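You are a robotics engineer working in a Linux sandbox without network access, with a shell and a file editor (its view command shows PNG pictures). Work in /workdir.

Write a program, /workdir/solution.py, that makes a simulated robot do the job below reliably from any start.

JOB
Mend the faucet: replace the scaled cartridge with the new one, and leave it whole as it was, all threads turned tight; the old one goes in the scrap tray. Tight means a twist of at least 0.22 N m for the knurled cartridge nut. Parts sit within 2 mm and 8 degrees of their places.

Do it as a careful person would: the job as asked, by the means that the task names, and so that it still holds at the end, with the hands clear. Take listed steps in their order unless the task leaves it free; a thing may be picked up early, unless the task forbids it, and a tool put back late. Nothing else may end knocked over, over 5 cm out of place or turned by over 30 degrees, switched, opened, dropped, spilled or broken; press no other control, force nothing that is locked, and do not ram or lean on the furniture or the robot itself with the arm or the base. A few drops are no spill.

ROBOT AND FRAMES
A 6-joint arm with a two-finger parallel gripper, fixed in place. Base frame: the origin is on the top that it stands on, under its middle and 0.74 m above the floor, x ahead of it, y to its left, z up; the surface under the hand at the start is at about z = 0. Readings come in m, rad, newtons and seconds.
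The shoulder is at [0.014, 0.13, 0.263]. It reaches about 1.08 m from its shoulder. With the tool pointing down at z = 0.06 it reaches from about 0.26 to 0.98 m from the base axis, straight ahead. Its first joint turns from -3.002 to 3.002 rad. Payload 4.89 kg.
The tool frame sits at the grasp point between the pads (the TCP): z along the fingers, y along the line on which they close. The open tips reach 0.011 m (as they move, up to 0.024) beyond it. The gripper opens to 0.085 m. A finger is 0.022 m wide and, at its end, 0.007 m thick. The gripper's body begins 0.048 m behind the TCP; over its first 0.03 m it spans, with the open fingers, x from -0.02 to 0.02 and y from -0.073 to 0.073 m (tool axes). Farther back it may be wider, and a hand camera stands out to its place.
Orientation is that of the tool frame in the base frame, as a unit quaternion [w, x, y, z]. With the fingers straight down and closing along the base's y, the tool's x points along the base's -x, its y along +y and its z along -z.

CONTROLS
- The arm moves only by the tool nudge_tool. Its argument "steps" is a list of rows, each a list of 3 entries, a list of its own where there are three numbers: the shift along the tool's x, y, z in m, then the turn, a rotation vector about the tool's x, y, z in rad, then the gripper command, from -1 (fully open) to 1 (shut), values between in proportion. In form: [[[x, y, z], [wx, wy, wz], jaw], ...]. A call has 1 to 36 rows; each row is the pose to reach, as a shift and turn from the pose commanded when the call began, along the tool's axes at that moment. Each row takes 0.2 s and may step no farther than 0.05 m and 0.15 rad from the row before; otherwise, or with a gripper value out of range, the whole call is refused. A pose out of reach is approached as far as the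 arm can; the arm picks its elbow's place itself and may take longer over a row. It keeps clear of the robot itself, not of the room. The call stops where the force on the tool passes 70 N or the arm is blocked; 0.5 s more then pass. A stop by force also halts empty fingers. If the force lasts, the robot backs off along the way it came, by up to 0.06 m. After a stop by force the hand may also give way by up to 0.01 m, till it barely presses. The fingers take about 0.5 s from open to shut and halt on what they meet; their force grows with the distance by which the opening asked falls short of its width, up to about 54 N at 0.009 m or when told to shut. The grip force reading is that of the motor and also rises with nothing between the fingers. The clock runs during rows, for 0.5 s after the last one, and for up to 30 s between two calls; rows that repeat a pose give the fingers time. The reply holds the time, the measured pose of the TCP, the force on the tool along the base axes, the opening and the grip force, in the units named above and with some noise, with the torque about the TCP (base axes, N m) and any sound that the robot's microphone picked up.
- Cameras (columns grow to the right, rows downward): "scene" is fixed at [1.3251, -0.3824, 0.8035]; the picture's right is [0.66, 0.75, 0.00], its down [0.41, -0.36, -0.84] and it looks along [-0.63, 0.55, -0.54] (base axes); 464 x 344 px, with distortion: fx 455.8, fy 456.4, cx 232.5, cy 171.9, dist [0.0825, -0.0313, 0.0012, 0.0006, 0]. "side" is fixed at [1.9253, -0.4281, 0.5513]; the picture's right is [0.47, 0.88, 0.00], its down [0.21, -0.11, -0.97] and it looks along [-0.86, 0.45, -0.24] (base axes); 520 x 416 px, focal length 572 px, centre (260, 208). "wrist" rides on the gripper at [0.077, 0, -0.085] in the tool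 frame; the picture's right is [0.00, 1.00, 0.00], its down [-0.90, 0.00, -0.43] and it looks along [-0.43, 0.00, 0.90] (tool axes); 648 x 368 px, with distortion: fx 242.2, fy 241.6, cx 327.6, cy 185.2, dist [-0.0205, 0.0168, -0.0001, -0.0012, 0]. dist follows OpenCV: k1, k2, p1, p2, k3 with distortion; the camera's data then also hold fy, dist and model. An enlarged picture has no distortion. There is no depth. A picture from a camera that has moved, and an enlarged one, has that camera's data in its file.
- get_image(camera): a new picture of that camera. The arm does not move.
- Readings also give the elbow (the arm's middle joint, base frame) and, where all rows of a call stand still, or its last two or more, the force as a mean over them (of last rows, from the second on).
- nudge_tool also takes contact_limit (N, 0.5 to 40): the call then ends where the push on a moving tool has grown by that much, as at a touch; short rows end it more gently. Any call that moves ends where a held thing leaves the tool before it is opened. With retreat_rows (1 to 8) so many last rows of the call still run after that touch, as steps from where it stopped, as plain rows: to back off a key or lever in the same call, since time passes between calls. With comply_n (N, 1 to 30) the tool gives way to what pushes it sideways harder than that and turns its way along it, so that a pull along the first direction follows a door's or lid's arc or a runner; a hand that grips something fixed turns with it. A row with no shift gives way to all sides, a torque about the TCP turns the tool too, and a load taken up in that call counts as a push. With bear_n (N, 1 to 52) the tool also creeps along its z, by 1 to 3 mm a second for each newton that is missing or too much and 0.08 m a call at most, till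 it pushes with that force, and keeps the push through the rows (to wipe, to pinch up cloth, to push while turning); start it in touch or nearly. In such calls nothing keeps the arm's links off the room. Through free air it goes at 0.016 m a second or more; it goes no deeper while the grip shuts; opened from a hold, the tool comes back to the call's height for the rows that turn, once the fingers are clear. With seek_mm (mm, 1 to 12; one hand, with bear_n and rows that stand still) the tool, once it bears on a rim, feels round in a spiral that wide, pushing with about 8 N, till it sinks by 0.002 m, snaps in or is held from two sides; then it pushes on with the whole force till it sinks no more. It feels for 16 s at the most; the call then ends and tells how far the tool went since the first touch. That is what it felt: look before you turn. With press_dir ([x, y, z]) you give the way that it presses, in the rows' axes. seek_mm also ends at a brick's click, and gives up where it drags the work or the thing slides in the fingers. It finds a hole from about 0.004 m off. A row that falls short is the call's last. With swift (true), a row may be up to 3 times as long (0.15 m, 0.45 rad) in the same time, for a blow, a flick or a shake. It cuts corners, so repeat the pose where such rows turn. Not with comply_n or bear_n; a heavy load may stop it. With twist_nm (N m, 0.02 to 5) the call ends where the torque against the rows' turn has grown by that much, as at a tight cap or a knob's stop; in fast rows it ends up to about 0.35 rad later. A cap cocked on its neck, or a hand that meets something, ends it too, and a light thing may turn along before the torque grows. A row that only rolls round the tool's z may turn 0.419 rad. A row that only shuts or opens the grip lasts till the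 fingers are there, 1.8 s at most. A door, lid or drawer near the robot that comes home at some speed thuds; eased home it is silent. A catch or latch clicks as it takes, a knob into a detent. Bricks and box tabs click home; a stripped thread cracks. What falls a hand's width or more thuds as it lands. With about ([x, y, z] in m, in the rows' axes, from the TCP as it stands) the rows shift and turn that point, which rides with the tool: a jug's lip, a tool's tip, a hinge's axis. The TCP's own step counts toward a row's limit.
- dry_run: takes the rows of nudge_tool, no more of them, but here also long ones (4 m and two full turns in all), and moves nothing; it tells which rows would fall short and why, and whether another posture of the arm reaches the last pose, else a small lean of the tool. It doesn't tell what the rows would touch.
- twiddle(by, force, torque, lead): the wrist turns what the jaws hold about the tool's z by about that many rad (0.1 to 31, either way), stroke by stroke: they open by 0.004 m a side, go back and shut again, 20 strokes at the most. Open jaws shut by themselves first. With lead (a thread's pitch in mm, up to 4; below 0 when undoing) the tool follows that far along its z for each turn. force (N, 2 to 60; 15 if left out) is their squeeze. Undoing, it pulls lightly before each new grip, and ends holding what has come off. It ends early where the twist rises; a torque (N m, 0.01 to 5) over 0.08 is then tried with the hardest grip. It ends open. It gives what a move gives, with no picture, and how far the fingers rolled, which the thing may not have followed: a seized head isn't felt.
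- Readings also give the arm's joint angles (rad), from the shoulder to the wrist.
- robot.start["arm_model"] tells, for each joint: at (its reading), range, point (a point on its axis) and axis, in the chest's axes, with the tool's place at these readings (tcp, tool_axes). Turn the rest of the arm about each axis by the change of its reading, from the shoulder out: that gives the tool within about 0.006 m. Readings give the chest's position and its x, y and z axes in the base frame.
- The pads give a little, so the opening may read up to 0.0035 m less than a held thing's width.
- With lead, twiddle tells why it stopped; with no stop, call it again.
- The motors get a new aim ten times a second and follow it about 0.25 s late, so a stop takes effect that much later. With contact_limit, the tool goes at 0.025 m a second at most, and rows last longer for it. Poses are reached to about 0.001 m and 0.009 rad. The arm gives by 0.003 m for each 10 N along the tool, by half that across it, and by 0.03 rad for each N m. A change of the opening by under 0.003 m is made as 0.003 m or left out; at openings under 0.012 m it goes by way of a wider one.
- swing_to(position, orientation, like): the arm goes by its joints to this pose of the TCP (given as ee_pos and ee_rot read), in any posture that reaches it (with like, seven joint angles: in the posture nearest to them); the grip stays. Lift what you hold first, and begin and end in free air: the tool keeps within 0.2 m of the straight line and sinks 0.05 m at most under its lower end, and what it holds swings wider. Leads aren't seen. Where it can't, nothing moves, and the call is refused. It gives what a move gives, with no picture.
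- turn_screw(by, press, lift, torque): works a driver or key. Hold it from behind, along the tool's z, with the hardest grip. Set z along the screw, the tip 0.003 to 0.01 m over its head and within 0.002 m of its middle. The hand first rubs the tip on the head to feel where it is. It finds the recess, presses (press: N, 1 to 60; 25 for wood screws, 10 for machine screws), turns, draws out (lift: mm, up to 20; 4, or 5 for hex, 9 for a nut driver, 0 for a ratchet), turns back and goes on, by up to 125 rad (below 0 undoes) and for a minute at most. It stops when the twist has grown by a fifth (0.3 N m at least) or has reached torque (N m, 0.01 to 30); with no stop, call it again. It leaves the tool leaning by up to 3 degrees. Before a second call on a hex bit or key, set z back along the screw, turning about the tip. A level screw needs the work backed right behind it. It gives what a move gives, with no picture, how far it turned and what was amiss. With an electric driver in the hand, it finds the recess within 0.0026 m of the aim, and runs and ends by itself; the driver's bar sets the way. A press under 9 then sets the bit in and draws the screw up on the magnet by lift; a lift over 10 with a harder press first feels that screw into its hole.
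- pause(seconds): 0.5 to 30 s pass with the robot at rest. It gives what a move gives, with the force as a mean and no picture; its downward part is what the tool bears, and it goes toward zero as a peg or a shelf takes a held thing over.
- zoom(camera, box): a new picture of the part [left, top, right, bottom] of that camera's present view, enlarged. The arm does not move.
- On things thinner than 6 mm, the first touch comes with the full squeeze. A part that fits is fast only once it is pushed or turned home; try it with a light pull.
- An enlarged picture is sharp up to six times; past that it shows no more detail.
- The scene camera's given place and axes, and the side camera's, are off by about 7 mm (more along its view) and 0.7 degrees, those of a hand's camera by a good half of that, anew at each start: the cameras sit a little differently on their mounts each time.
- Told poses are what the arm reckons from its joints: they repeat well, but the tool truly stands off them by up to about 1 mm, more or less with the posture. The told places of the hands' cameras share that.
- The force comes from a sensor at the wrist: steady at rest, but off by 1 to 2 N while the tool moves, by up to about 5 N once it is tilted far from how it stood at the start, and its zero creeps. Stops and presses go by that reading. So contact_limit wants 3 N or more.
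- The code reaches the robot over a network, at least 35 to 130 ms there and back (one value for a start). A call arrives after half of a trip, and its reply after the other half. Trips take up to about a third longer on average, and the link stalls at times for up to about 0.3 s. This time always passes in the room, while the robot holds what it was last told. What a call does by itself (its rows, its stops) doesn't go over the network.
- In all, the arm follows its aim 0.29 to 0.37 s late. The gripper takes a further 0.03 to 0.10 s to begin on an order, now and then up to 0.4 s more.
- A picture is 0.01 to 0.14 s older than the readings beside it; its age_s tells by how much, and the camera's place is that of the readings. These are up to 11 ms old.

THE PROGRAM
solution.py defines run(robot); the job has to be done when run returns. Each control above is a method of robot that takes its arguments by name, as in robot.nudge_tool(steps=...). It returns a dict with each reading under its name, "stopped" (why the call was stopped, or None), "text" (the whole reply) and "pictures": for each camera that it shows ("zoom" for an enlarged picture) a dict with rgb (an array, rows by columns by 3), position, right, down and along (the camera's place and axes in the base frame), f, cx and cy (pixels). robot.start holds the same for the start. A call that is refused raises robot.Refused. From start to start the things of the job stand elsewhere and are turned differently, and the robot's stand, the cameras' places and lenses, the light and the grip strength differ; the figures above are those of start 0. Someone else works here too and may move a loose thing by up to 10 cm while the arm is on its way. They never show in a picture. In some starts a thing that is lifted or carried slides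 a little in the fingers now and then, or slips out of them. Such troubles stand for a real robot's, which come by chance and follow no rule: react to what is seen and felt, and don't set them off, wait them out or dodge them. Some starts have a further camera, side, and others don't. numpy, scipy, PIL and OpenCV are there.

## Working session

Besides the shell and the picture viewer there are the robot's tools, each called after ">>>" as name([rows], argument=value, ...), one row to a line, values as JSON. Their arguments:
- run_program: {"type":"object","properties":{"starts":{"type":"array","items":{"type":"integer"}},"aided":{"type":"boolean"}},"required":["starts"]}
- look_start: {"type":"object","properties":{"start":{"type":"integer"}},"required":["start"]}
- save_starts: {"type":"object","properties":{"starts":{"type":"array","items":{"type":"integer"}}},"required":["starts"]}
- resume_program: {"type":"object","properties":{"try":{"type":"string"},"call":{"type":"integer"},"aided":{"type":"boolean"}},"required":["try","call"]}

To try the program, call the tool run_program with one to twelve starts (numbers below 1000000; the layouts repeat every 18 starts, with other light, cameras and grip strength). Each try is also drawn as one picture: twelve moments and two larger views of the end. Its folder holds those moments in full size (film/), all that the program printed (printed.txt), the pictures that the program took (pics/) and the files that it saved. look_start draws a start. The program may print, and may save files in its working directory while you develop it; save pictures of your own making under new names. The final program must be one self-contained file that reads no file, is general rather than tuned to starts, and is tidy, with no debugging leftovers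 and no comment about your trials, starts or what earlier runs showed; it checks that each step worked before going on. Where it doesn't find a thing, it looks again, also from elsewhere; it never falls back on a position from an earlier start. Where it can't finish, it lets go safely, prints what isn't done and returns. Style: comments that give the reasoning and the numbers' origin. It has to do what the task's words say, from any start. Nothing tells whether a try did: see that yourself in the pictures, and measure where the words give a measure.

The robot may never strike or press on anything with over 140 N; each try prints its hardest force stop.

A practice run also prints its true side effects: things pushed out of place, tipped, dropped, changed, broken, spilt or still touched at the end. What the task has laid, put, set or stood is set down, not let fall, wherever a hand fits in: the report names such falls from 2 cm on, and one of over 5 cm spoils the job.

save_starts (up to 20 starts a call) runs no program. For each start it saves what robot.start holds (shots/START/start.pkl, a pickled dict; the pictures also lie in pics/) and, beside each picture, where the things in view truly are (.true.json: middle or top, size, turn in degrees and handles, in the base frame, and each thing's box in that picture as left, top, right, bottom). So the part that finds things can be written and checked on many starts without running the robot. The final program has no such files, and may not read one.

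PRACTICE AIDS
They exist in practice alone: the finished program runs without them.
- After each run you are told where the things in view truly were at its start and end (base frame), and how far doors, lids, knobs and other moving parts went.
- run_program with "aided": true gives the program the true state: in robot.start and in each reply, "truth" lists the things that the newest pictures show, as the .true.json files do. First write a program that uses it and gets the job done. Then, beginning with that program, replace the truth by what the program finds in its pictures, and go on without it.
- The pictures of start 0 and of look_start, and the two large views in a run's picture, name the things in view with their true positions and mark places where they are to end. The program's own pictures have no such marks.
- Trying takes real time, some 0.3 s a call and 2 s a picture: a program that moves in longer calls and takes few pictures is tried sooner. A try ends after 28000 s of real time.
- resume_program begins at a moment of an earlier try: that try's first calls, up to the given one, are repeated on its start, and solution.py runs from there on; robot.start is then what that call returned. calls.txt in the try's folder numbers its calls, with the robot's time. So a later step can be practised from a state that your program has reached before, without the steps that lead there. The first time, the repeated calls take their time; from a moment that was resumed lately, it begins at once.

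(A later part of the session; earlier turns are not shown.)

```bash
cd /workdir; cat src/c_view.py src/d_find.py
```

```text
# ---------------------------------------------------------------- pictures

def finger_reach(gap):
    """How far the tips stand beyond the TCP: they swing on an arc from 11 mm (open) to 24 mm (shut)."""
    return np.interp(gap, np.array([0, 25, 45, 60, 85]) * MM, np.array([24.5, 23.5, 21.5, 18.5, 11]) * MM)


def fingers(gap):
    """The pads, links and knuckles as boxes in the tool frame."""
    tip, inner = finger_reach(gap) / MM, gap / 2 / MM - 0.5
    blocks = [(11.5, inner, inner + 8, tip - 22, tip), (11.5, inner, inner + 15, tip - 45, tip - 20),
              (20, inner + 5, inner + 34, tip - 70, tip - 40), (20, 0, 73, -75, -48)]
    return Shape(boxes=[((-x, min(side * y0, side * y1), z0), (x, max(side * y0, side * y1), z1))
                        for x, y0, y1, z0, z1 in blocks for side in (1, -1)])


class View:
    """An undistorted picture and its camera.

    For the wrist camera, `seat` is its told pose in the tool frame and `mount` the correction to that.
    `blockers` are (shape, pose) of things that stand before whatever is looked for.
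    """

    def __init__(self, picture, seat=Pose(), mount=Pose()):
        u, _, vt = np.linalg.svd(np.column_stack([picture["right"], picture["down"], picture["along"]]))
        self.seat, self.tool = seat, Pose(picture["position"], u @ vt) * seat.inverse()
        self.remount(mount)
        self.K = np.array([[picture["f"], 0, picture["cx"]], [0, picture.get("fy", picture["f"]), picture["cy"]],
                           [0, 0, 1]], float)
        self.rgb = np.asarray(picture["rgb"], np.float32)
        valid = np.ones(self.rgb.shape[:2], np.float32)
        if picture.get("dist") is not None:
            self.rgb, valid = (cv2.undistort(a, self.K, np.array(picture["dist"], float)) for a in (self.rgb, valid))
        self.valid = cv2.erode(np.float32(valid > 0.99), np.ones((5, 5)), borderValue=0)
        # An edge counts as half present at a slope of 3 % of the usual brightness per pixel.
        self.faint = 0.03 * max(40.0, float(np.median(self.rgb)))
        self.smooth = cv2.GaussianBlur(self.rgb, (0, 0), 0.7)
        self.blockers, self.fields = [], {}

    def remount(self, mount):
        self.camera = self.tool * mount * self.seat

    def mask(self, shape, pose):
        """Leaves out the pixels that the shape's boxes cover."""
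        for low, high in shape.boxes:
            corners = self.project(pose(list(itertools.product(*zip(low - MM, high + MM)))))
            cv2.fillConvexPoly(self.valid, cv2.convexHull(np.round(corners).astype(np.int32)), 0)

    def ignore(self, shape, pose):
        """Leaves out the pixels along a known thing's edges, lest they be taken for another's."""
        for u, v in self.trace(shape, pose)[1]:
            cv2.circle(self.valid, (round(u), round(v)), round(1.3 * MM / self.pixel_size(pose.p)), 0, -1)

    def rays(self, points):
        return (np.asarray(points, float) - self.camera.p) @ self.camera.R @ self.K.T

    def project(self, points):
        rays = self.rays(points)
        return rays[..., :2] / np.maximum(rays[..., 2:], 0.01)

    def pixel_size(self, point):
        return np.linalg.norm(point - self.camera.p) / self.K[0, 0]

    def sample(self, image, uv):
        uv = np.asarray(uv, np.float32)
        if uv.size == 0:
            return np.zeros(uv.shape[:-1] + image.shape[2:], np.float32)
        flat = uv.reshape(-1, uv.shape[-2], 2)
        values = cv2.remap(image, flat[..., 0], flat[..., 1], cv2.INTER_LINEAR)
        return values.reshape(uv.shape[:-1] + image.shape[2:])

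    def colours(self, points):
        """Logs of red, green and blue at the points, whose differences don't depend on the light's strength."""
        return np.log(self.sample(self.smooth, self.project(points)) + 8)

    def sees(self, points):
        return self.sample(self.valid, self.project(points)) > 0.99

    def trace(self, shape, pose):
        """The shape's visible edge points in its own frame, their pixels and the edges' normals there."""
        edges = shape.outline(pose.inverse()(self.camera.p))
        for blocker, place in self.blockers:
            inward = place.inverse()
            edges = edges[~blocker.hides(inward(pose(edges[:, :3])), inward(self.camera.p))]
        uv = self.project(pose(edges[:, :3]))
        along = self.project(pose(edges[:, :3] + 0.1 * MM * edges[:, 3:])) - uv
        return edges[:, :3], uv, along[:, ::-1] * [1, -1] / (np.linalg.norm(along, axis=1, keepdims=True) + 1e-9)

    def field(self, blur):
        """Per pixel a complex number: its size (0 to 1) is the edge's presence, its angle twice the normal's.

        Doubling the angle drops the sign of the contrast, which on chrome depends on what is mirrored.
        """
        blur = round(max(1.0, blur) * 2) / 2
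        if blur not in self.fields:
            dy, dx = np.gradient(cv2.GaussianBlur(self.rgb, (0, 0), 1.0), axis=(0, 1))
            edge = ((dx + 1j * dy) ** 2).sum(2) / ((dx * dx + dy * dy).sum(2) + self.faint ** 2) * self.valid
            if blur > 1:
                edge = cv2.GaussianBlur(edge.real, (0, 0), blur - 0.5) + 1j * cv2.GaussianBlur(edge.imag, (0, 0), blur - 0.5)
            self.fields[blur] = edge.astype(np.complex64)
        return self.fields[blur]

    def scores(self, shape, pose, shifts=np.zeros((1, 3)), slack=0.0):
        """How well (up to 1) the picture's edges follow the shape at `pose`, for each shift of it."""
        points, _, normal = self.trace(shape, pose)
        field = self.field(slack / self.pixel_size(pose.p))
        start = self.rays(pose(points)).astype(np.float32)
        moved = (shifts @ self.camera.R @ self.K.T).astype(np.float32)
        depth = np.maximum(start[:, 2] + moved[:, 2:], 0.01)
        u, v = (np.clip((start[:, k] + moved[:, k:k + 1]) / depth + 0.5, 0, field.shape[1 - k] - 1).astype(np.int32)
                for k in (0, 1))
        agreement = field[v, u] @ ((normal[:, 0] - 1j * normal[:, 1]) ** 2).astype(np.complex64)
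        # Points off the picture don't count against a pose until they are over a third of the outline.
        return agreement.real / np.maximum(self.valid[v, u].sum(1), max(0.67 * len(points), 25))

    def snap(self, uv, normal, reach):
        """The best edge within `reach` pixels across each point: its offset and a weight from 0 to 1."""
        steps = 0.5 * np.arange(-np.ceil(2 * reach) - 3, np.ceil(2 * reach) + 4)
        across = uv[:, None] + steps[:, None] * normal[:, None]
        along = (normal[:, ::-1] * [1, -1])[:, None]
        profile = np.mean([self.sample(self.smooth, across + k * along) for k in (-1.5, 0, 1.5)], 0)
        slope = np.linalg.norm(profile[:, 2:] - profile[:, :-2], axis=2)
        left, middle, right = slope[:, :-2], slope[:, 1:-1], slope[:, 2:]
        clear = self.sample(self.valid, across[:, 2:-2]) > 0.99
        worth = middle ** 2 / (middle ** 2 + (2 * self.faint) ** 2) * ((middle > left) & (middle >= right) & clear)
        worth *= np.exp(-(steps[2:-2] / reach) ** 2)
        best = np.arange(len(uv)), worth.argmax(1)
        between = 0.25 * (right - left)[best] / np.maximum((2 * middle - left - right)[best], 1e-6)
        return steps[2:-2][best[1]] + np.clip(between, -0.25, 0.25), worth[best]


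def fit(arrange, doubt, reaches, sightings=None):
    """The parameters x for which the (view, shape, pose) triples of arrange(x) lie on the pictures' edges.

    `doubt` is how far from zero each parameter may plausibly be. Each round looks for edges within one of
    `reaches`; the first may start from `sightings`, the poses at which each shape was found on its own.
    """
    doubt = np.asarray(doubt, float)
    x = np.zeros(len(doubt))
    for reach in reaches:
        marks = []
        for k, (view, shape, pose) in enumerate(arrange(x * doubt)):
            points, uv, normal = view.trace(shape, sightings[k] if sightings else pose)
            offset, weight = view.snap(uv, normal, max(1.5, reach / view.pixel_size(pose.p)))
            marks.append((points, uv + offset[:, None] * normal, normal, np.sqrt(weight)))
        spread, sightings = 20.0 if sightings else max(0.7, reach / MM), None

        def misfit(x):
            # The arctangent keeps a wrong edge from pulling harder than one that is `spread` pixels off.
            rows = [weight * spread * np.arctan(((view.project(pose(points)) - goal) * normal).sum(1) / spread)
                    for (view, _, pose), (points, goal, normal, weight) in zip(arrange(x * doubt), marks)]
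            return np.concatenate(rows + [x])

        x = least_squares(misfit, x, max_nfev=20).x
    return x * doubt


def best_pose(views, shape, poses, shifts, slack):
    """The best of all poses and shifts, and its score."""
    table = np.array([np.mean([view.scores(shape, pose, shifts, slack) for view in views], 0) for pose in poses])
    which, shift = np.unravel_index(table.argmax(), table.shape)
    return poses[which] + shifts[shift], table[which, shift]


def polish(views, shape, pose, doubt, reaches=(0.6 * MM, 0.4 * MM, 0.4 * MM)):
    """The pose fitted to the edges, and its score in the view that agrees least. Zeros in `doubt` stay fixed."""
    pose = pose.changed(fit(lambda x: [(view, shape, pose.changed(x)) for view in views], doubt, reaches))
    return pose, min(view.scores(shape, pose)[0] for view in views)


def spun(pose, angles):
    return [pose * Pose(R=turn(z=angle)) for angle in angles]


def swung(pose, R, height):
    """The pose turned by R (outer axes) about the point at `height` on its own axis."""
    pivot = pose([0, 0, height])
    return Pose(pivot + R @ (pose.p - pivot), R @ pose.R)


ON_FLOOR = (3 * MM, 3 * MM, 0, 0, 0, 5 * DEG)
ANYHOW = (3 * MM, 3 * MM, 3 * MM, 8 * DEG, 8 * DEG, 8 * DEG)


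def find_standing(views, shape, pose, reach, turns=(0.0,)):
    """A thing that stands level within `reach` of `pose`: first on a coarse grid, then on a fine one."""
    pose, _ = best_pose(views, shape, spun(pose, turns), grid(1.2 * MM, reach, reach, 0), 0.8 * MM)
    pose, _ = best_pose(views, shape, [pose], grid(0.3 * MM, 1.5 * MM, 1.5 * MM, 0), 0)
    return polish(views, shape, pose, ON_FLOOR)


def find_in_hand(view, part, grip):
    """The part's pose in the tool frame and its score, starting from `grip`.

    Flat pads leave it free to slide along the tool's x and z and to pitch about y, and little else. A slide along
    the line of sight hardly shows, so the part is taken to have slid only if that fits clearly better.
    """
    def settled(held, doubt):
        held = held.changed(fit(lambda x: [(view, part.shape, tool * held.changed(x))], doubt,
                                (0.8 * MM, 0.5 * MM, 0.4 * MM)))
        return held, view.scores(part.shape, tool * held)[0]

    # The pads square up a cartridge's stem, but a round hub may turn between them.
    tool, spin = view.tool, 3 * DEG * (part is LEVER)
    pose = tool * grip
    for slide, pitch, steps, slack in ((12 * MM, 15 * DEG, 5, 0.8 * MM), (2 * MM, 3 * DEG, 2, 0)):
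        ticks = np.arange(-steps, steps + 1) / steps
        poses = [swung(pose, turn(*(a * pitch * tool.R[:, 1])), 0.7 * part.height) + b * slide * tool.R[:, 2]
                 for a in ticks for b in ticks]
        pose, _ = best_pose([view], part.shape, poses, grid(slide / 16, slide, slide / 6, 0) @ tool.R.T, slack)
    slid = settled(tool.inverse() * pose, (2 * MM, MM, 2 * MM, 0.3 * DEG, 3 * DEG, spin))
    kept = settled(grip, (MM, MM, 0, 0, 0, spin))
    return slid if slid[1] > kept[1] + 0.05 else kept


def home_in(views, shape, pose, height):
    """A better pose from ever finer tilts about the point at `height` on its axis, and shifts."""
    for angle, step in ((12 * DEG, 3 * MM), (10 * DEG, 3 * MM), (5 * DEG, 1.5 * MM), (2 * DEG, 0.7 * MM)):
        poses = [swung(pose, turn(*(pose.R @ (a, b, 0))), height) + dz * UP
                 for a, b in grid(angle, angle, angle) for dz in (-step, 0, step)]
        pose, _ = best_pose(views, shape, poses, grid(step / 3, step, step, 0), step / 3)
    return pose


def find_anyhow(views, part, starts, reach):
    """A part in any attitude near one of the poses `starts`: its pose, and its score."""
    pose, _ = best_pose(views, part.rough, starts, grid(1.2 * MM, reach, reach, 0), 1 * MM)
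    pose = home_in(views, part.rough, pose, part.height / 2)
    if part.keyed:
        pose, _ = polish(views, part.rough, pose, ANYHOW)
        pose, _ = best_pose(views, part.shape, spun(pose, np.arange(0, 360, 4) * DEG), grid(0.4 * MM, MM, MM, 0), 0)
    return polish(views, part.shape, pose, ANYHOW)


def ways_to_rest(part, tilts):
    """Its poses on a floor at these tilts, in groups that look unlike each other."""
    groups = []
    for tilt in tilts:
        step = {0: 360, 90: 15, 180: 360}.get(tilt, 30)
        poses = [part.resting(tilt * DEG, azimuth * DEG) for azimuth in range(0, 360, step)]
        groups += [poses[:12], poses[12:]] if tilt == 90 else [poses]
    return groups


def find_resting(views, part, point, floors):
    """A part in any attitude within 2 cm of the point, resting on one of the floors: its pose, and its score."""
    found = []
    for group in ways_to_rest(part, (0, 30, 60, 90, 120, 150, 180)):
        pose, score = find_anyhow(views, part, [pose + at(point, z) for pose in group for z in floors], 0.02)
        # A fit that sinks into the floor has matched the wrong edges.
        ends = pose(np.outer([0, part.height], UP))[:, 2] - np.array([part.radius, part.crown]) * np.sin(pose.tilt)
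        found.append((pose, score - 20 * max(0, min(floors) - 2 * MM - ends.min())))
    # Standing leaves fewer freedoms, and so gives a firmer fit.
    upright = found[0][0]
    level = Pose(at(upright.p, min(floors, key=lambda z: abs(z - upright.p[2]))), turn(z=upright.azimuth))
    level, _ = find_standing(views, part.rough, level, 6 * MM)
    if part.keyed:
        level, _ = best_pose(views, part.marks, spun(level, np.arange(0, 360, 2) * DEG), np.zeros((1, 3)), 0)
    level, score = polish(views, part.shape, level, ON_FLOOR)
    return max(found + [(level, score + 0.05)], key=second)


def find_hanging(views, faucet):
    """The lever's pose and score after a fall onto the stem, from which it topples until its handle meets the spout.

    A search in all attitudes would take the sleeve for its hub.
    """
    poses = [faucet * Pose((5 * MM, 0, 0.128), turn(z=swing * DEG) @ turn(y=tilt * DEG))
             for swing in range(-24, 25, 6) for tilt in range(0, 91, 6)]
    pose, _ = best_pose(views, LEVER.shape, poses, grid(1.5 * MM, 9 * MM, 9 * MM, 9 * MM) @ faucet.R.T, 1 * MM)
    return polish(views, LEVER.shape, home_in(views, LEVER.shape, pose, LEVER.waist), ANYHOW)


def has_hue(view, hue, points):
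    """The share of the points' pixels that show the colour."""
    more, less, ratio = hue
    logs = view.colours(points)
    return np.mean(logs[:, more] - logs[:, less] > ratio)


def looks_like(view, part, pose):
    """Whether a ring inside the part's wall shows its colour, as it does from any side.

    The scaled cartridge has no telling colour, but it isn't blue like the new one.
    """
    ring = pose([at(0.75 * part.radius * unit(angle), part.waist) for angle in np.arange(0, 360, 10) * DEG])
    return has_hue(view, part.hue, ring) > 0.5 if part.hue else has_hue(view, BLUE, ring) < 0.5


def propose(view, part, centre, floor):
    """Likely places of the part in a wide view, as (score, pose), best first. floor(point) is the height there."""
    tile, found = 60 * MM, []
    shifts, probes = grid(1.5 * MM, tile / 2, tile / 2, 0), grid(3 * MM, tile * 0.7, tile * 0.7, 0)
    for point in at(centre, 0) + grid(tile, 0.3, 0.3, 0):
        point[2] = floor(point)
        if view.sees(point + probes).mean() > 0.3 and (not part.hue or has_hue(view, part.hue, point + probes) > 0.005):
            poses = [pose + point for group in ways_to_rest(part, (0, 90, 180)) for pose in group]
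            pose, score = best_pose([view], part.rough, poses, shifts, 1.2 * MM)
            if looks_like(view, part, pose):
                found.append((score, pose))
    return distinct(found, 25 * MM)


def distinct(found, spacing):
    """The (score, pose) pairs, best first, without those that lie near a better one."""
    kept = []
    for score, pose in sorted(found, key=lambda item: -item[0]):
        if all(apart(pose.p, other.p) > spacing for _, other in kept):
            kept.append((score, pose))
    return kept


def top_view(view, centre, reach, z, step):
    """The picture laid onto the level plane at z: log colours, where they are valid, and the cells' places."""
    count = 2 * round(reach / step) + 1
    cells = (grid(step, reach, reach, 0) + at(centre, z)).reshape(count, count, 3).transpose(1, 0, 2)
    return np.log(view.sample(view.rgb, view.project(cells)) + 8), view.sees(cells), cells


def find_rectangles(view, centre, reach, z, step, size, colour, contrast):
    """Level rectangles of this size whose sides have the most contrast, as (score, pose), best first.

    `colour` weighs the log channels so that the sum is lower inside; `contrast` is a step that counts in full.
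    """
    logs, seen, cells = top_view(view, centre, reach, z, step)
    feature = cv2.GaussianBlur(logs @ np.float32(colour), (0, 0), 0.8)
    n, half = len(feature), [round(side / 2 / step) for side in size]
    found = []
    for degrees in range(0, 180, 3):
        warp = cv2.getRotationMatrix2D(((n - 1) / 2, (n - 1) / 2), degrees, 1)
        image, inside = (cv2.warpAffine(np.float32(a), warp, (n, n)) for a in (feature, seen))
        score = 0
        for axis, length, width in ((1, half[0], half[1]), (0, half[1], half[0])):
            rise = np.clip((np.roll(image, -2, axis) - np.roll(image, 2, axis)) / contrast, -1, 1)
            rise *= np.minimum(np.roll(inside, -3, axis), np.roll(inside, 3, axis)) > 0.99
            side = cv2.blur(rise, (1, 2 * width + 1) if axis else (2 * width + 1, 1), borderType=cv2.BORDER_CONSTANT)
            score = score + (np.roll(side, -length, axis) - np.roll(side, length, axis)) / 4
        row, column = np.unravel_index(score.argmax(), score.shape)
        offset = cv2.invertAffineTransform(warp) @ [column, row, 1] * step
        found.append((score[row, column], Pose(cells[0, 0] + at(offset, 0), turn(z=degrees * DEG))))
    return distinct(found, min(size) / 2)


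def find_boards(view, centre, reach):
    """The board is less yellow than the wooden top round it."""
    return find_rectangles(view, centre, reach, BOARD_TOP, 5 * MM, BOARD_SIZE, (1, 0, -1), 0.12)


def find_plate(view, centre):
    """The faucet's slate plate is much darker than the board, and no redder: that tells it from the tray."""
    score, pose = find_rectangles(view, centre, 0.3, PLATE_TOP, 2 * MM, PLATE_SIZE, (1.5, -0.5, 0), 0.5)[0]
    return score, pose + (BOARD_TOP - PLATE_TOP) * UP


def find_tray(view, centre):
    return find_rectangles(view, centre, 0.35, TRAY_RIM, 2 * MM, TRAY_SIZE, (-1, 1, 0), 0.6)[0]


def find_leaflet(views, board):
    """Upright cylinders (x, y, top, radius) that cover the leaflet, which leans back beside a long side.

    Whatever is paper-white there is taken for its foot. From the foot it rises 1.6 in 1, up to 0.27 m.
    """
    posts = []
    along, out = np.meshgrid(np.arange(-0.33, 0.335, 0.005), np.arange(0.15, 0.31, 0.005), indexing="ij")
    for side in (1, -1):
        paper = np.zeros(along.shape, bool)
        for view in views:
            cells = board(np.stack([along, side * out, np.full_like(out, -BOARD_TOP)], -1))
            logs = view.colours(cells) - np.median(view.colours(board(grid(0.02, 0.2, 0.1, 0))), 0)
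            paper |= view.sees(cells) & (logs[..., 2] > 0.05) & (logs[..., 2] - logs[..., 0] > 0.06)
        paper = cv2.morphologyEx(np.uint8(paper), cv2.MORPH_OPEN, np.ones((3, 2)))
        for column in range(2, len(paper) - 2, 5):
            white = paper[column - 2:column + 3].any(0)
            if white.any():
                foot = out[0, white.argmax()]
                posts += [(*board([along[column, 0], side * (foot + back), 0])[:2], min(1.6 * back, 0.27), 0.015)
                          for back in np.arange(0.012, 0.19, 0.025)]
    return posts


def fit_mount(views, mount, faucet, shapes, sightings=None):
    """Fits the camera's seat on the hand and the faucet's pose together to views from several sides.

    The plate and the lever stand at different, known heights, which tells a tilt of the camera from a shift.
    """
    def arrange(x):
        for view in views:
            view.remount(mount.changed(x[:6]))
        return [(view, shape, faucet.changed(x[6:])) for view in views for shape in shapes]

    change = fit(arrange, (6 * MM,) * 3 + (0.5 * DEG,) * 3 + ON_FLOOR, np.array([1, 1, 0.6, 0.4]) * MM, sightings)
    arrange(change)
    return mount.changed(change[:6]), faucet.changed(change[6:])


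def calibrate(views, mount, faucet):
    """The camera's seat, the whole faucet's pose, and the score of the view that agrees least with them."""
    lever, whole = LEVER.shape.raised(LEVER.seat), faucet_shape([SLEEVE, LEVER])
    # The plate looks the same after half a turn; the lever's handle and dots don't.
    faucet = max(spun(faucet, (0, np.pi)),
                 key=lambda pose: sum(find_standing([view], lever, pose, 12 * MM)[1] for view in views))
    for reach in (14 * MM, 4 * MM):
        sightings = [find_standing([view], shape, faucet, reach, np.array([-2, 0, 2]) * DEG)[0]
                     for view in views for shape in (PLATE, lever)]
        mount, faucet = fit_mount(views, mount, faucet, (PLATE, lever), sightings)
    mount, faucet = fit_mount(views, mount, faucet, (whole,))
    return mount, faucet, min(view.scores(whole, faucet)[0] for view in views)
```

```bash
cd /workdir; cat src/e_arm.py src/f_bench.py
```

```text
# ---------------------------------------------------------------- the arm

CARRY = 0.20        # TCP height at which every held part clears the faucet by about 3 cm
CLEAR = 0.31        # TCP height at which the fingertips clear the leaflet
OVERVIEW = 0.36     # TCP height from which the camera takes in the board's whole length
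WRIST_RANGE = 2.9   # the last joint ends at 3.05 rad
FULL_OPENING = 0.085


class Setback(Exception):
    """A step went wrong in a way that looking again may put right."""


class OutOfReach(Setback):
    """The arm can't get to a pose."""


class Slipped(Setback):
    """The held part has left the fingers."""


def between(start, end, step):
    """Rows along the straight way from one pose to another. A row may turn 0.15 rad at most."""
    swing = rotvec(end.R @ start.R.T)
    count = int(max(1, np.ceil(np.linalg.norm(end.p - start.p) / step), np.ceil(np.linalg.norm(swing) / 0.14)))
    return [start.changed(np.hstack([end.p - start.p, swing]) * k / count) for k in range(1, count + 1)]


class Arm:
    """Moves to poses in the base frame. `tool` is the measured pose, `aim` the commanded one."""

    def __init__(self, robot):
        self.robot, self.sounds = robot, ""
        self.read(robot.start)
        self.aim, self.opening = self.tool, self.gap
        model = robot.start["arm_model"]
        self.pivot = np.add(model["point"][0], robot.start["chest position"])
        self.offset = np.dot(np.subtract(model["tcp"], model["point"][0]), model["axis"][1])
        picture = robot.start["pictures"]["wrist"]
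        self.lens = View(picture, self.tool.inverse() * View(picture).camera)
        self.mount = Pose()

    def read(self, reply):
        self.tool = Pose(reply["ee_pos"], Rotation.from_quat(np.roll(reply["ee_rot"], -1)).as_matrix())
        self.force, self.torque = np.array(reply["ft_force"]), np.array(reply["ft_torque"])
        self.gap, self.wrist, self.stopped = reply["finger_gap"], reply["joint angles"][-1], reply["stopped"]
        self.sounds += "".join(line for line in reply["text"].splitlines() if "heard" in line)

    def posture(self, tool):
        """The last joint's angle and the places of the three wrist joints for a pose of the tool.

        By the arm model the last two axes meet 0.242 m behind the TCP. From there one link goes 0.1 m back
        within the arm's plane, and the next one 0.127 m across it.
        """
        hub = tool([0, 0, -0.242])
        bearing = heading(hub - self.pivot) - np.arcsin(min(1.0, self.offset / apart(hub, self.pivot)))
        across = unit(bearing + np.pi / 2)
        back = np.cross(across, tool.R[:, 2])
        back /= np.linalg.norm(back)
        angle = np.arctan2(-back @ tool.R[:, 1], back @ tool.R[:, 0])
        return angle, np.array([hub, hub + 0.1 * back, hub + 0.1 * back - 0.127 * across])

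    def suits(self, tool):
        """Whether the last joint stays off its stop at this pose and on the way down to it, and the wrist off the top."""
        (angle, joints), (level, _) = (self.posture(pose) for pose in (tool, Pose(tool.p, down(tool.azimuth))))
        return max(abs(angle), abs(level), abs(angle - level)) < WRIST_RANGE and joints[:, 2].min() > 0.11

    def balls(self, tool, opening):
        """Spheres (x, y, z, radius) round the fingers, the gripper's body, the camera and the wrist."""
        y, tip = opening / 2 / MM, finger_reach(opening) / MM
        finger = [(6, y + 3.5, tip - 6, 6), (-6, y + 3.5, tip - 6, 6), (0, y + 5, tip - 19, 11),
                  (0, y + 12, tip - 36, 14), (0, y + 18, tip - 55, 20), (0, 52, -64, 24)]
        hand = [(x, side * y, z, radius) for x, y, z, radius in finger for side in (1, -1)]
        hand += [(0, 0, -85, 40), (80, 0, -97, 29), (-45, 0, -100, 22), (0, 0, -140, 45), (0, 0, -190, 45)]
        wrist = np.column_stack([self.posture(tool)[1], np.full(3, 0.065)])
        return np.vstack([placed(np.array(hand) * MM, tool), wrist])

    def over(self, point, z, azimuth, back=0.0, aside=0.0):
        """Goes to look at the point, drawn back from the camera's side, or as near to there as the arm can."""
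        place = at(point - back * unit(azimuth) + aside * unit(azimuth + np.pi / 2), z)
        inward = np.sign(0.6 - np.hypot(*place[:2])) * unit(heading(place))
        for shift in np.arange(0, 0.2, 0.03):
            tool = Pose(place + shift * inward, down(azimuth))
            angle = self.posture(tool)[0]
            tool *= Pose(R=turn(z=np.clip(angle, -WRIST_RANGE, WRIST_RANGE) - angle))
            if self.route(tool):
                break
        self.travel(tool)

    def azimuth_for(self, point, angle):
        """The tool's azimuth over a point with the last joint at this angle."""
        return self.posture(Pose(point, down(0)))[0] - angle

    def steps(self, poses):
        inward, jaw = self.aim.inverse(), float(np.clip(1 - 2 * self.opening / FULL_OPENING, -1, 1))
        return [[step.p.tolist(), rotvec(step.R).tolist(), jaw] for step in (inward * pose for pose in poses)]

    def rows(self, poses, loaded=False, **limits):
        """Runs through the poses; gives False if one of the limits ended the move."""
        for index in range(0, len(poses), 36):
            start, batch = self.aim, poses[index:index + 36]
            reply = self.robot.nudge_tool(steps=self.steps(batch), **limits)
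            self.read(reply)
            self.aim, way = batch[-1], batch[-1].p - start.p
            if "out of reach" in reply["text"]:
                self.aim = self.tool
                raise OutOfReach("a pose is out of reach")
            if self.stopped:
                # After a touch the robot keeps its aim on the row's line; after other stops it takes the measured pose.
                on_line = "line" in self.stopped and way @ way > 1e-8
                self.aim = start + way * ((self.tool.p - start.p) @ way) / (way @ way) if on_line else self.tool
                if "left the tool" in self.stopped:
                    raise Slipped("the part slipped out of the fingers")
                if not limits:
                    raise Setback(f"the arm was stopped ({self.stopped})")
                return False
            if not loaded:
                # Rows are relative, so the aim is slowly drawn to the readings lest errors add up.
                error = np.hstack([self.tool.p - self.aim.p, rotvec(self.tool.R @ self.aim.R.T)])
                self.aim = self.aim.changed(error * (0.3 if np.linalg.norm(error[:3]) < 2.5 * MM else 1))
        return True

    def move(self, goal, step=0.045, **limits):
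        return self.rows(between(self.aim, goal, step), **limits)

    def lift(self, height, step=0.045, **limits):
        """Up or down while in touch with something."""
        return self.move(self.aim + height * UP, step, loaded=True, **limits)

    def lower(self, z, limit):
        """Down to a height at 20 mm/s; gives False if something was touched on the way."""
        return self.move(Pose(at(self.aim.p, z), self.aim.R), 4 * MM, contact_limit=limit)

    def roll(self, angle, step=0.4, **limits):
        """Turns the last joint to an angle; a rising angle turns a nut clockwise."""
        by = angle - self.wrist
        count = int(abs(by) / step) + 1
        return self.rows([self.aim * Pose(R=turn(z=by * k / count)) for k in range(1, count + 1)], True, **limits)

    def screw(self, torque):
        """Runs the nut down its 1.5 mm pitch. Gives the angle turned until it bore the torque; None if it never did."""
        reply = self.robot.twiddle(by=25, force=30, torque=torque, lead=1.5)
        self.read(reply)
        self.aim, self.opening = self.tool, self.gap
        return reply["fingers rolled"] if "rose to the torque" in (self.stopped or "") else None

    def grip(self, opening):
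        self.opening = opening
        self.rows([self.aim], loaded=True)

    @property
    def snapped(self):
        """Whether a part was heard to snap in, and not to pop out since."""
        return self.sounds.rfind("snap") > self.sounds.rfind("pop")

    def rise(self, z=CARRY):
        if self.aim.p[2] < z - 2 * MM:
            self.move(Pose(at(self.aim.p, z), self.aim.R))

    def crossing(self, here, there):
        """Rows between two level poses, on an arc round the robot, with the wrist turning away from its stop."""
        spin = (self.posture(here)[0] - self.posture(there)[0]
                + wrap(self.azimuth_for(there.p, 0) - self.azimuth_for(here.p, 0)))
        swing, radii = wrap(heading(there.p) - heading(here.p)), [np.hypot(*pose.p[:2]) for pose in (here, there)]
        # A long swing takes the shoulder past things that no camera has shown, so it is made slowly.
        step = 0.045 if abs(swing) < 25 * DEG else 0.012
        count = int(np.hypot(swing * max(radii), radii[1] - radii[0]) / step) + 1
        under_way = np.clip(spin, -0.135 * count, 0.135 * count)
        poses = [Pose(at(np.interp(share, (0, 1), radii) * unit(heading(here.p) + share * swing), here.p[2]),
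                      turn(z=share * under_way) @ here.R) for share in np.arange(1, count + 1) / count]
        # A row that only rolls may turn three times as far.
        count = int(abs(spin - under_way) / 0.4) + 1
        return poses + [poses[-1] * Pose(R=turn(z=(under_way - spin) * k / count)) for k in range(1, count + 1)]

    def route(self, goal):
        """Rows that go straight up, across with the fingers down, and down to the carrying height over the goal.

        Gives None if the arm would meet its own stand on them or below, which only a dry run tells.
        """
        start = self.aim
        near = apart(start.p, goal.p) < 0.015 and np.linalg.norm(rotvec(goal.R @ start.R.T)) < 0.3
        last = max(goal.p[2], min(start.p[2], CARRY) if near else CARRY)
        for height in sorted({max(start.p[2], last), last}, reverse=True):
            poses = between(start, Pose(at(start.p, height), start.R), 0.045)
            if not near:
                here, there = (Pose(at(pose.p, height), down(pose.azimuth)) for pose in (start, goal))
                poses += between(poses[-1], here, 0.045) + self.crossing(here, there)
            for z in (height, last):
                poses += between(poses[-1], Pose(at(goal.p, z), goal.R), 0.045)
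            # The roll is left out of the question, as a dry run takes a long one the wrong way round.
            samples = [pose * Pose(R=turn(z=self.wrist - self.posture(pose)[0]))
                       for pose in poses[::len(poses) // 34 + 1] + [poses[-1], goal]]
            if "every row is in reach" in self.robot.dry_run(steps=self.steps(samples))["text"]:
                return poses
        return None

    def travel(self, goal):
        poses = self.route(goal)
        if not poses:
            raise OutOfReach("a place is out of reach")
        self.rows(poses)
        # Below the carrying height something may have been put in the way.
        if goal.p[2] < self.aim.p[2] - 2 * MM and not self.lower(goal.p[2], 6):
            raise Setback("the hand touched something on its way down")

    def look(self):
        view = View(self.robot.get_image(camera="wrist")["pictures"]["wrist"], self.lens.seat, self.mount)
        view.mask(fingers(self.gap), view.tool)
        return view

    def zoom(self, point, size):
        """An enlarged picture that is `size` high at the point."""
        self.lens.tool = self.tool
        self.lens.remount(self.mount)
        frame = np.array(self.lens.valid.shape[::-1])
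        half = frame / 2 * np.clip(size / self.lens.pixel_size(point) / frame[1], 1 / 6, 1)
        middle = np.clip(self.lens.project(point), half, frame - half)
        box = [int(edge) for edge in (*(middle - half), *(middle + half))]
        view = View(self.robot.zoom(camera="wrist", box=box)["pictures"]["zoom"], self.lens.seat, self.mount)
        view.blockers.append((fingers(self.gap), view.tool))
        return view


# ---------------------------------------------------------------- the bench

def covers(pose, size, point, margin=0.0):
    """Whether the point lies over a rectangle, at least `margin` inside it."""
    return bool((np.abs(pose.inverse()(point)[:2]) < np.divide(size, 2) - margin).all())


def line_of_sight(point, eye):
    """Spheres along the way from just over a point to the camera."""
    return np.column_stack([np.linspace(point, eye, 12)[1:], np.full(11, 0.015)])


class Bench:
    """Where things were last seen. `places` holds the loose parts whose place is known."""

    def __init__(self, board, faucet, tray, leaflet):
        self.board, self.faucet, self.tray, self.leaflet, self.places = board, faucet, tray, leaflet, {}

    def floor(self, point):
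        levels = ((self.faucet, PLATE_SIZE, PLATE_TOP), (self.tray, TRAY_SIZE, TRAY_FLOOR),
                  (self.board, BOARD_SIZE, BOARD_TOP))
        return next((z for pose, size, z in levels if covers(pose, size, point)), 0.0)

    def floors(self, point):
        """The heights of all floors within 2 cm of the point."""
        return sorted({self.floor(point + offset) for offset in grid(0.02, 0.02, 0.02, 0)})

    def seat(self, part):
        return self.faucet + part.seat * UP

    def posts(self, but):
        """Upright cylinders (x, y, top, radius) that cover the robot's foot and everything but one part."""
        faucet = [(0, 0, 0.14, 0.025)] + [(x, 0, 0.075, 0.017) for x in np.arange(0.03, 0.11, 0.018)]
        faucet += [(x, y, 0.015, 0.014) for x in np.linspace(-0.04, 0.04, 5) for y in np.linspace(-0.055, 0.055, 6)]
        rim = [(x, y, 0, 0.004) for x, y in grid(0.01, 0.05, 0.04) if abs(x) > 0.045 or abs(y) > 0.035]
        posts = [placed(np.array(faucet), self.faucet), placed(np.array(rim), self.tray), [(0, 0, 0.14, 0.2)]]
        for part, pose in self.places.items():
            if part is not but:
                balls = placed(part.balls, pose)
                posts.append(balls + np.outer(balls[:, 3], [0, 0, 1, 0]))
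        return np.vstack(posts + [np.reshape(self.leaflet, (-1, 4))])

    def room_round(self, part, pose):
        """The gauge for gripping a part where it is. One that is perched on the faucet is taken from above it."""
        middle = part.middle(pose)
        return self.gauge(part, FAUCET_TOP if middle[2] > PERCHES[0] else self.floor(middle))

    def gauge(self, part, floor):
        """A function that gives the least distance of spheres from all but this part and what it stands on.

        As the posts go down to the floor, spheres that are clear of them can also come down from above.
        """
        posts = self.posts(part)
        posts = posts[posts[:, 2] > floor + MM]

        def room(balls):
            beside = np.linalg.norm(balls[:, None, :2] - posts[:, :2], axis=2) - posts[:, 3]
            above = balls[:, 2:3] - posts[:, 2]
            distance = np.hypot(np.maximum(beside, 0), np.maximum(above, 0)) + np.minimum(np.maximum(beside, above), 0)
            return (distance - balls[:, 3:]).min(initial=1.0)
        return room
```

```bash
cd /workdir; cat -n src/g_job.py | sed -n 1,290p
```

```text
     1	
     2	
     3	# ---------------------------------------------------------------- seeing with the arm
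     4	
     5	SEEN = 0.55     # edge score from which a shape counts as seen: right shapes reach 0.6 to 0.9, wrong ones about 0.4
     6	
     7	
     8	class Lookout:
     9	    """Moves the camera and keeps the bench up to date."""
    10	
    11	    def __init__(self, arm):
    12	        self.arm, self.bench, self.first_views = arm, None, []
    13	
    14	    def overviews(self, centre, azimuth):
    15	        """The camera looks past the fingers, so two opposite views are needed to cover the board."""
    16	        views = []
    17	        for side in sorted((azimuth, azimuth + np.pi), key=lambda a: abs(wrap(a - self.arm.aim.azimuth))):
    18	            self.arm.over(centre, OVERVIEW, side, back=-0.03)
    19	            views.append(self.arm.look())
    20	        return views
    21	
    22	    def board_guesses(self):
    23	        """Likely places of the board in the fixed camera's picture, then places all round the arm."""
    24	        view = View(self.arm.robot.get_image(camera="scene")["pictures"]["scene"])
    25	        yield from [pose for _, pose in find_boards(view, (0.3, 0), 1.0) if 0.25 < np.hypot(*pose.p[:2]) < 0.95][:3]
    26	        for bearing in np.array([0, 40, -40, 80, -80]) * DEG:
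    27	            yield Pose(0.55 * unit(bearing), turn(z=bearing))
    28	
    29	    def faucet_in(self, views, centre):
    30	        """The faucet's rough pose, if both views show its plate at one place."""
    31	        (score, pose), (other_score, other) = (find_plate(view, centre) for view in views)
    32	        if min(score, other_score) > 0.5 and apart(pose.p, other.p) < 0.035:
    33	            return pose + (other.p - pose.p) / 2
    34	        return None
    35	
    36	    def survey(self):
    37	        """Finds the board and what is on it, and how the wrist camera truly sits."""
    38	        arm = self.arm
    39	        for guess in self.board_guesses():
    40	            wide = self.overviews(guess.p, guess.azimuth + np.pi / 2)
    41	            faucet = self.faucet_in(wide, guess.p)
    42	            if faucet:
    43	                break
    44	        else:
    45	            raise Setback("the faucet is nowhere in sight")
    46	        close = []
    47	        for angle, z, back in ((-1.6, 0.22, 0.07), (-0.8, 0.2, 0), (1.6, 0.22, 0.07), (2.4, 0.2, 0)):
    48	            arm.over(faucet.p, z, arm.azimuth_for(faucet.p, angle), back)
    49	            close.append(arm.zoom(at(faucet.p, 0.14), 0.09))
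    50	        mount, faucet, score = calibrate(wide + close, arm.mount, faucet)
    51	        if score < 0.42:
    52	            raise Setback("the views of the faucet don't agree")
    53	        arm.mount = mount
    54	        _, board = max((find_boards(view, faucet.p, 0.5)[0] for view in wide), key=first)
    55	        board, _ = polish(wide, BOARD, board, ON_FLOOR, (8 * MM, 5 * MM, 3 * MM))
    56	        score, tray = max((find_tray(view, board.p) for view in wide), key=first)
    57	        if score < 0.45:
    58	            raise Setback("the scrap tray isn't in sight")
    59	        self.bench = Bench(board, faucet, tray, find_leaflet(wide, board))
    60	        self.bench.places[NEW] = self.pick_out(NEW, wide, board.p) or self.search(NEW)
    61	        self.first_views = wide
    62	
    63	    def refresh(self, centre, azimuth):
    64	        """Overviews, from which the faucet and the tray are found anew in case they have been moved."""
    65	        bench, views = self.bench, self.overviews(centre, azimuth)
    66	        faucet = self.faucet_in(views, bench.board.p)
    67	        if faucet and apart(faucet.p, bench.faucet.p) > 4 * MM:
    68	            bench.faucet = min(spun(faucet, (0, np.pi)), key=lambda p: abs(wrap(p.azimuth - bench.faucet.azimuth)))
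    69	        score, tray = max((find_tray(view, bench.board.p) for view in views), key=first)
    70	        if score > 0.5:
    71	            bench.tray = tray
    72	        return views
    73	
    74	    def search(self, part):
    75	        """A loose part's pose. Looks over the board from several sides, then beyond its edges."""
    76	        board, near = self.bench.board, self.arm.tool.p
    77	        for x, y, degrees in ((0, 0, 90), (0, 0, 0), (0.25, 0, 45), (-0.25, 0, 135), (0, 0.15, 20), (0, -0.15, 160)):
    78	            centre = board([x, y, 0])
    79	            pose = self.pick_out(part, self.refresh(centre, board.azimuth + degrees * DEG), near)
    80	            if pose:
    81	                return pose
    82	        raise Setback(f"the {part.name} is nowhere in sight")
    83	
    84	    def pick_out(self, part, views, near):
    85	        """Examines the likeliest places in wide views; those far off, or taken by something else, come last.
    86	
    87	        What looked the same in the first overviews is some other thing, unless the part was loose then too.
    88	        """
    89	        bench, found = self.bench, []
    90	        room, nearby = bench.gauge(part, 0), grid(1.5 * MM, 4.5 * MM, 4.5 * MM, 0)
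    91	        for view in views:
    92	            for score, pose in propose(view, part, bench.board.p, bench.floor):
    93	                if part is not NEW:
    94	                    score -= max(old.scores(part.rough, pose, nearby, 1.2 * MM).max() for old in self.first_views)
    95	                middle = part.middle(pose)
    96	                crowding = min(0, room(np.vstack([[(*middle, part.radius)], line_of_sight(middle, view.camera.p)])))
    97	                if score > 0.15 and np.hypot(*middle[:2]) > 0.25:
    98	                    found.append((score + 5 * crowding - 0.5 * apart(middle, near), pose))
    99	        poses = (self.examine(part, part.middle(pose)) for _, pose in distinct(found, 25 * MM)[:3])
   100	        return next(filter(None, poses), None)
   101	
   102	    def examine(self, part, point, floors=None):
   103	        """The part's pose in whatever attitude, from a slanting and a plumb view; None if it isn't at the point."""
   104	        arm, bench, views = self.arm, self.bench, []
   105	        room = bench.gauge(part, point[2])
   106	        azimuth = max(arm.aim.azimuth + np.arange(12) * np.pi / 6,
   107	                      key=lambda a: min(0.02, room(line_of_sight(point, at(point + 0.18 * unit(a), 0.4)))))
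   108	        for back in (-0.10, 0.077):
   109	            try:
   110	                arm.over(point, CLEAR, azimuth, back)
   111	            except OutOfReach:
   112	                return None
   113	            views.append(arm.zoom(point, 0.15 if part is LEVER else 0.11))
   114	            views[-1].ignore(faucet_shape(under(part)), bench.faucet)
   115	        pose, score = find_resting(views, part, point, bench.floors(point) if floors is None else floors)
   116	        return pose if score > SEEN - 0.05 and looks_like(views[1], part, pose) else None
   117	
   118	    def confirm(self, part, pose):
   119	        """A standing part's exact pose from where the hand is; None if it isn't within 5 mm of `pose`."""
   120	        view = self.arm.zoom(part.middle(pose), 0.085)
   121	        pose, score = find_standing([view], part.shape, pose, 5 * MM, np.arange(-6, 7, 2) * DEG * part.keyed)
   122	        return pose if score > SEEN else None
   123	
   124	    def sight_faucet(self, azimuth, held=None, grip=None):
   125	        """A close view of the faucet, whose pose is brought up to date by its foot."""
   126	        arm, bench = self.arm, self.bench
   127	        for attempt in range(3):
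   128	            if attempt:
   129	                self.refresh(bench.board.p, bench.board.azimuth + attempt * np.pi / 2)
   130	            # With a part in the fingers the hand stands aside, so that the faucet shows next to it.
   131	            arm.over(bench.faucet.p, CARRY, azimuth, *((0.03, 0.045) if held else ()))
   132	            view = arm.zoom(at(bench.faucet.p, 0.055), 0.16)
   133	            if held:
   134	                view.blockers.append((held.shape, view.tool * grip))
   135	            pose, score = find_standing([view], FOOT, bench.faucet, 6 * MM, np.array([-2, 0, 2]) * DEG)
   136	            if score > 0.45:
   137	                bench.faucet = pose
   138	                return view
   139	        raise Setback("the faucet isn't where it was")
   140	
   141	    def on_faucet(self, part, azimuth):
   142	        """The part's pose if it is on the faucet, in its seat or stuck above it; else None."""
   143	        view, bench = self.sight_faucet(azimuth), self.bench
   144	        view.blockers.append((faucet_shape(under(part)), bench.faucet))
   145	        heights = np.outer(np.arange(-1, 26, 0.5) * MM, UP)
   146	        pose, _ = best_pose([view], part.shape, [bench.seat(part)], heights, 0.5 * MM)
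   147	        pose, score = polish([view], part.shape, pose, (0.3 * MM, 0.3 * MM, 2 * MM, 2 * DEG, 2 * DEG, 5 * DEG))
   148	        # The nut has much the same edges as the sleeve that goes over it, but it is brass.
   149	        return pose if score > 0.45 and not (part is SLEEVE and looks_like(view, NUT, bench.seat(NUT))) else None
   150	
   151	    def in_hand(self, part, grip):
   152	        """The held part's pose in the tool frame; None if it can't be made out."""
   153	        view = self.arm.zoom(self.arm.tool(part.middle(grip)), 0.065 if part is NEW else 0.09)
   154	        grip, score = find_in_hand(view, part, grip)
   155	        return grip if score > 0.45 else None
   156	
   157	    def sight_tray(self, azimuth):
   158	        """Brings the tray's pose up to date from nearby."""
   159	        arm, bench = self.arm, self.bench
   160	        arm.over(bench.tray.p, 0.26, azimuth, back=0.06)
   161	        score, tray = find_tray(arm.look(), bench.tray.p)
   162	        if score > 0.5:
   163	            bench.tray = tray
   164	        else:
   165	            self.refresh(bench.board.p, azimuth + np.pi / 2)
   166	
   167	
   168	# ---------------------------------------------------------------- handling
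   169	
   170	def upright_grips(part):
   171	    """The part's poses in the tool frame for a grip from above."""
   172	    return [Pose(part.hold * UP, down(2 * np.pi * k / part.sides)).inverse() for k in range(part.sides)]
   173	
   174	
   175	def side_grip(part, azimuth, lean, tilts):
   176	    """The part's pose in the tool frame for a pinch across its axis, by a tool that leans so when it is upright.
   177	
   178	    The tips pass the waist by 10 mm, or by less where their corners would else come within 2 mm of the
   179	    floor at one of the `tilts`.
   180	    """
   181	    R, depth = down(azimuth, lean), 10 * MM
   182	    for tilt in tilts:
   183	        rest = part.resting(tilt)
   184	        x, _, z = (rest.R @ R)[2]
   185	        if z > -np.cos(52 * DEG):
   186	            return None
   187	        depth = min(depth, (rest(part.waist * UP)[2] - 2 * MM - 11 * MM * abs(x)) / -z)
   188	    return Pose(part.waist * UP - (finger_reach(2 * part.radius) - depth) * R[:, 2], R).inverse()
   189	
   190	
   191	class Job:
   192	    """The steps of the job. `held` is the part in the fingers and `grip` its pose in the tool frame."""
   193	
   194	    def __init__(self, robot):
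   195	        self.arm = Arm(robot)
   196	        self.lookout = Lookout(self.arm)
   197	        self.held, self.grip, self.home = None, None, self.arm.tool
   198	
   199	    @property
   200	    def bench(self):
   201	        return self.lookout.bench
   202	
   203	    def merit(self, room, part, pose, grips):
   204	        """The room round the part and the hand, up to 3 cm, less a little for turning the wrist."""
   205	        tools = [pose * grip.inverse() for grip in grips]
   206	        if not all(self.arm.suits(tool) for tool in tools):
   207	            return -1.0
   208	        balls = [self.arm.balls(tool, part.opening) for tool in tools]
   209	        return (min(room(np.vstack(balls + [placed(part.balls, pose)])), 0.03)
   210	                - 0.0005 * abs(self.arm.posture(tools[0])[0] - self.arm.wrist))
   211	
   212	    def best_in_reach(self, plans):
   213	        """Of (merit, pose, grip, ...) plans the best one to which the arm has a way."""
   214	        for plan in sorted(plans, key=first, reverse=True)[:60]:
   215	            if plan[0] > -0.5 and self.arm.route(plan[1] * plan[2].inverse()):
   216	                return plan[1:]
   217	        raise Setback("the hand has no way to the place")
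   218	
   219	    def free_place(self, part, rest, grips):
   220	        """A place on the board for the part in the attitude `rest`, near the faucet and with room for these grips."""
   221	        bench = self.bench
   222	        room = bench.gauge(part, BOARD_TOP)
   223	        # Nearer than 0.4 m the arm can't always look down on a place.
   224	        spots = [spot for spot in bench.board(grid(0.02, 0.2, 0.1, 0))
   225	                 if bench.floors(spot) == [BOARD_TOP] and np.hypot(*spot[:2]) > 0.4]
   226	        poses = [Pose(spot, turn(z=azimuth)) * rest for spot in spots for azimuth in np.arange(12) * np.pi / 6]
   227	        return self.best_in_reach((self.merit(room, part, pose, grips) - 0.04 * apart(pose.p, bench.faucet.p), pose, grips[0])
   228	                                  for pose in poses if covers(bench.board, BOARD_SIZE, pose(part.balls[-1, :3]), 0.02))[0]
   229	
   230	    def close_on(self, part, pose, grip, widths):
   231	        """Comes down round the part with the fingers open and grips it."""
   232	        arm = self.arm
   233	        arm.travel(pose * grip.inverse())
   234	        arm.grip(0)
   235	        if not widths[0] - 3 * MM < arm.gap < widths[1] + 2 * MM:
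   236	            raise Setback(f"the fingers didn't close on the {part.name}")
   237	        self.held, self.grip = part, grip
   238	
   239	    def release(self):
   240	        if self.held:
   241	            self.held, part = None, self.held
   242	            self.arm.grip(part.opening)
   243	
   244	    def set_down(self, pose):
   245	        """Lowers the held part until it touches. It may have slid in the fingers, so the height is loose."""
   246	        arm, part, tool = self.arm, self.held, pose * self.grip.inverse()
   247	        arm.travel(tool + 0.025 * UP)
   248	        if arm.lower(tool.p[2] - 0.018, 3):
   249	            raise Setback(f"nothing took the {part.name}'s weight")
   250	        self.release()
   251	        arm.rise(tool.p[2] + 0.055)
   252	
   253	    def stand(self, pose):
   254	        """Sets the held part down upright and sees that it stands there."""
   255	        part = self.held
   256	        self.set_down(pose)
   257	        # The new cartridge is only put down after trouble, and then its key is looked at afresh.
   258	        seen = part is not NEW and self.lookout.confirm(part, pose) or self.lookout.examine(part, part.middle(pose))
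   259	        if not seen:
   260	            raise Setback(f"the {part.name} isn't where it was put")
   261	        self.bench.places[part] = seen
   262	
   263	    def park(self):
   264	        self.stand(self.free_place(self.held, Pose(), [self.grip]))
   265	
   266	    def tip(self, part):
   267	        """Stands a lying part up with a leaning hand. Where that has no room, or a quarter turn isn't enough,
   268	        it first lays the part flat at a free place."""
   269	        arm, bench, seen = self.arm, self.bench, self.bench.places.pop(part)
   270	        room = bench.room_round(part, seen)
   271	        waist = seen(part.waist * UP)
   272	        azimuths = np.arange(12) * np.pi / 6 if seen.tilt > 165 * DEG else [heading(seen.R[:, 2])]
   273	        frames = [turn(z=azimuth) @ turn(y=seen.tilt) for azimuth in azimuths]
   274	        poses = [Pose(waist - part.waist * R[:, 2], R) for R in frames]
   275	        plans = []
   276	        for goal, bonus in ((0, 0.03), (np.pi / 2, 0)):
   277	            for azimuth, lean in itertools.product((0, np.pi), np.arange(-150, 151, 5) * DEG):
   278	                grip = side_grip(part, azimuth, lean, (seen.tilt, goal))
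   279	                if grip and (part.resting(goal) * grip.inverse()).R[2, 0] > -np.sin(42 * DEG):
   280	                    for pose in poses:
   281	                        tool = pose * grip.inverse()
   282	                        merit = min(room(arm.balls(tool, part.span)), 0.02) if arm.suits(tool) else -1
   283	                        if goal or merit > 5 * MM:
   284	                            plans.append((merit + bonus - 0.002 * tool.R[2, 2], pose, grip, goal))
   285	        pose, grip, goal = self.best_in_reach(plans)
   286	        arm.opening = part.span
   287	        self.close_on(part, pose, grip, (2 * part.radius, 2 * part.radius + 3 * MM))
   288	        next_grips = [side_grip(part, np.pi, -40 * DEG, (goal, 0))] if goal else []
   289	        place = self.free_place(part, part.resting(goal), [grip] + next_grips)
   290	        self.set_down(place)
```

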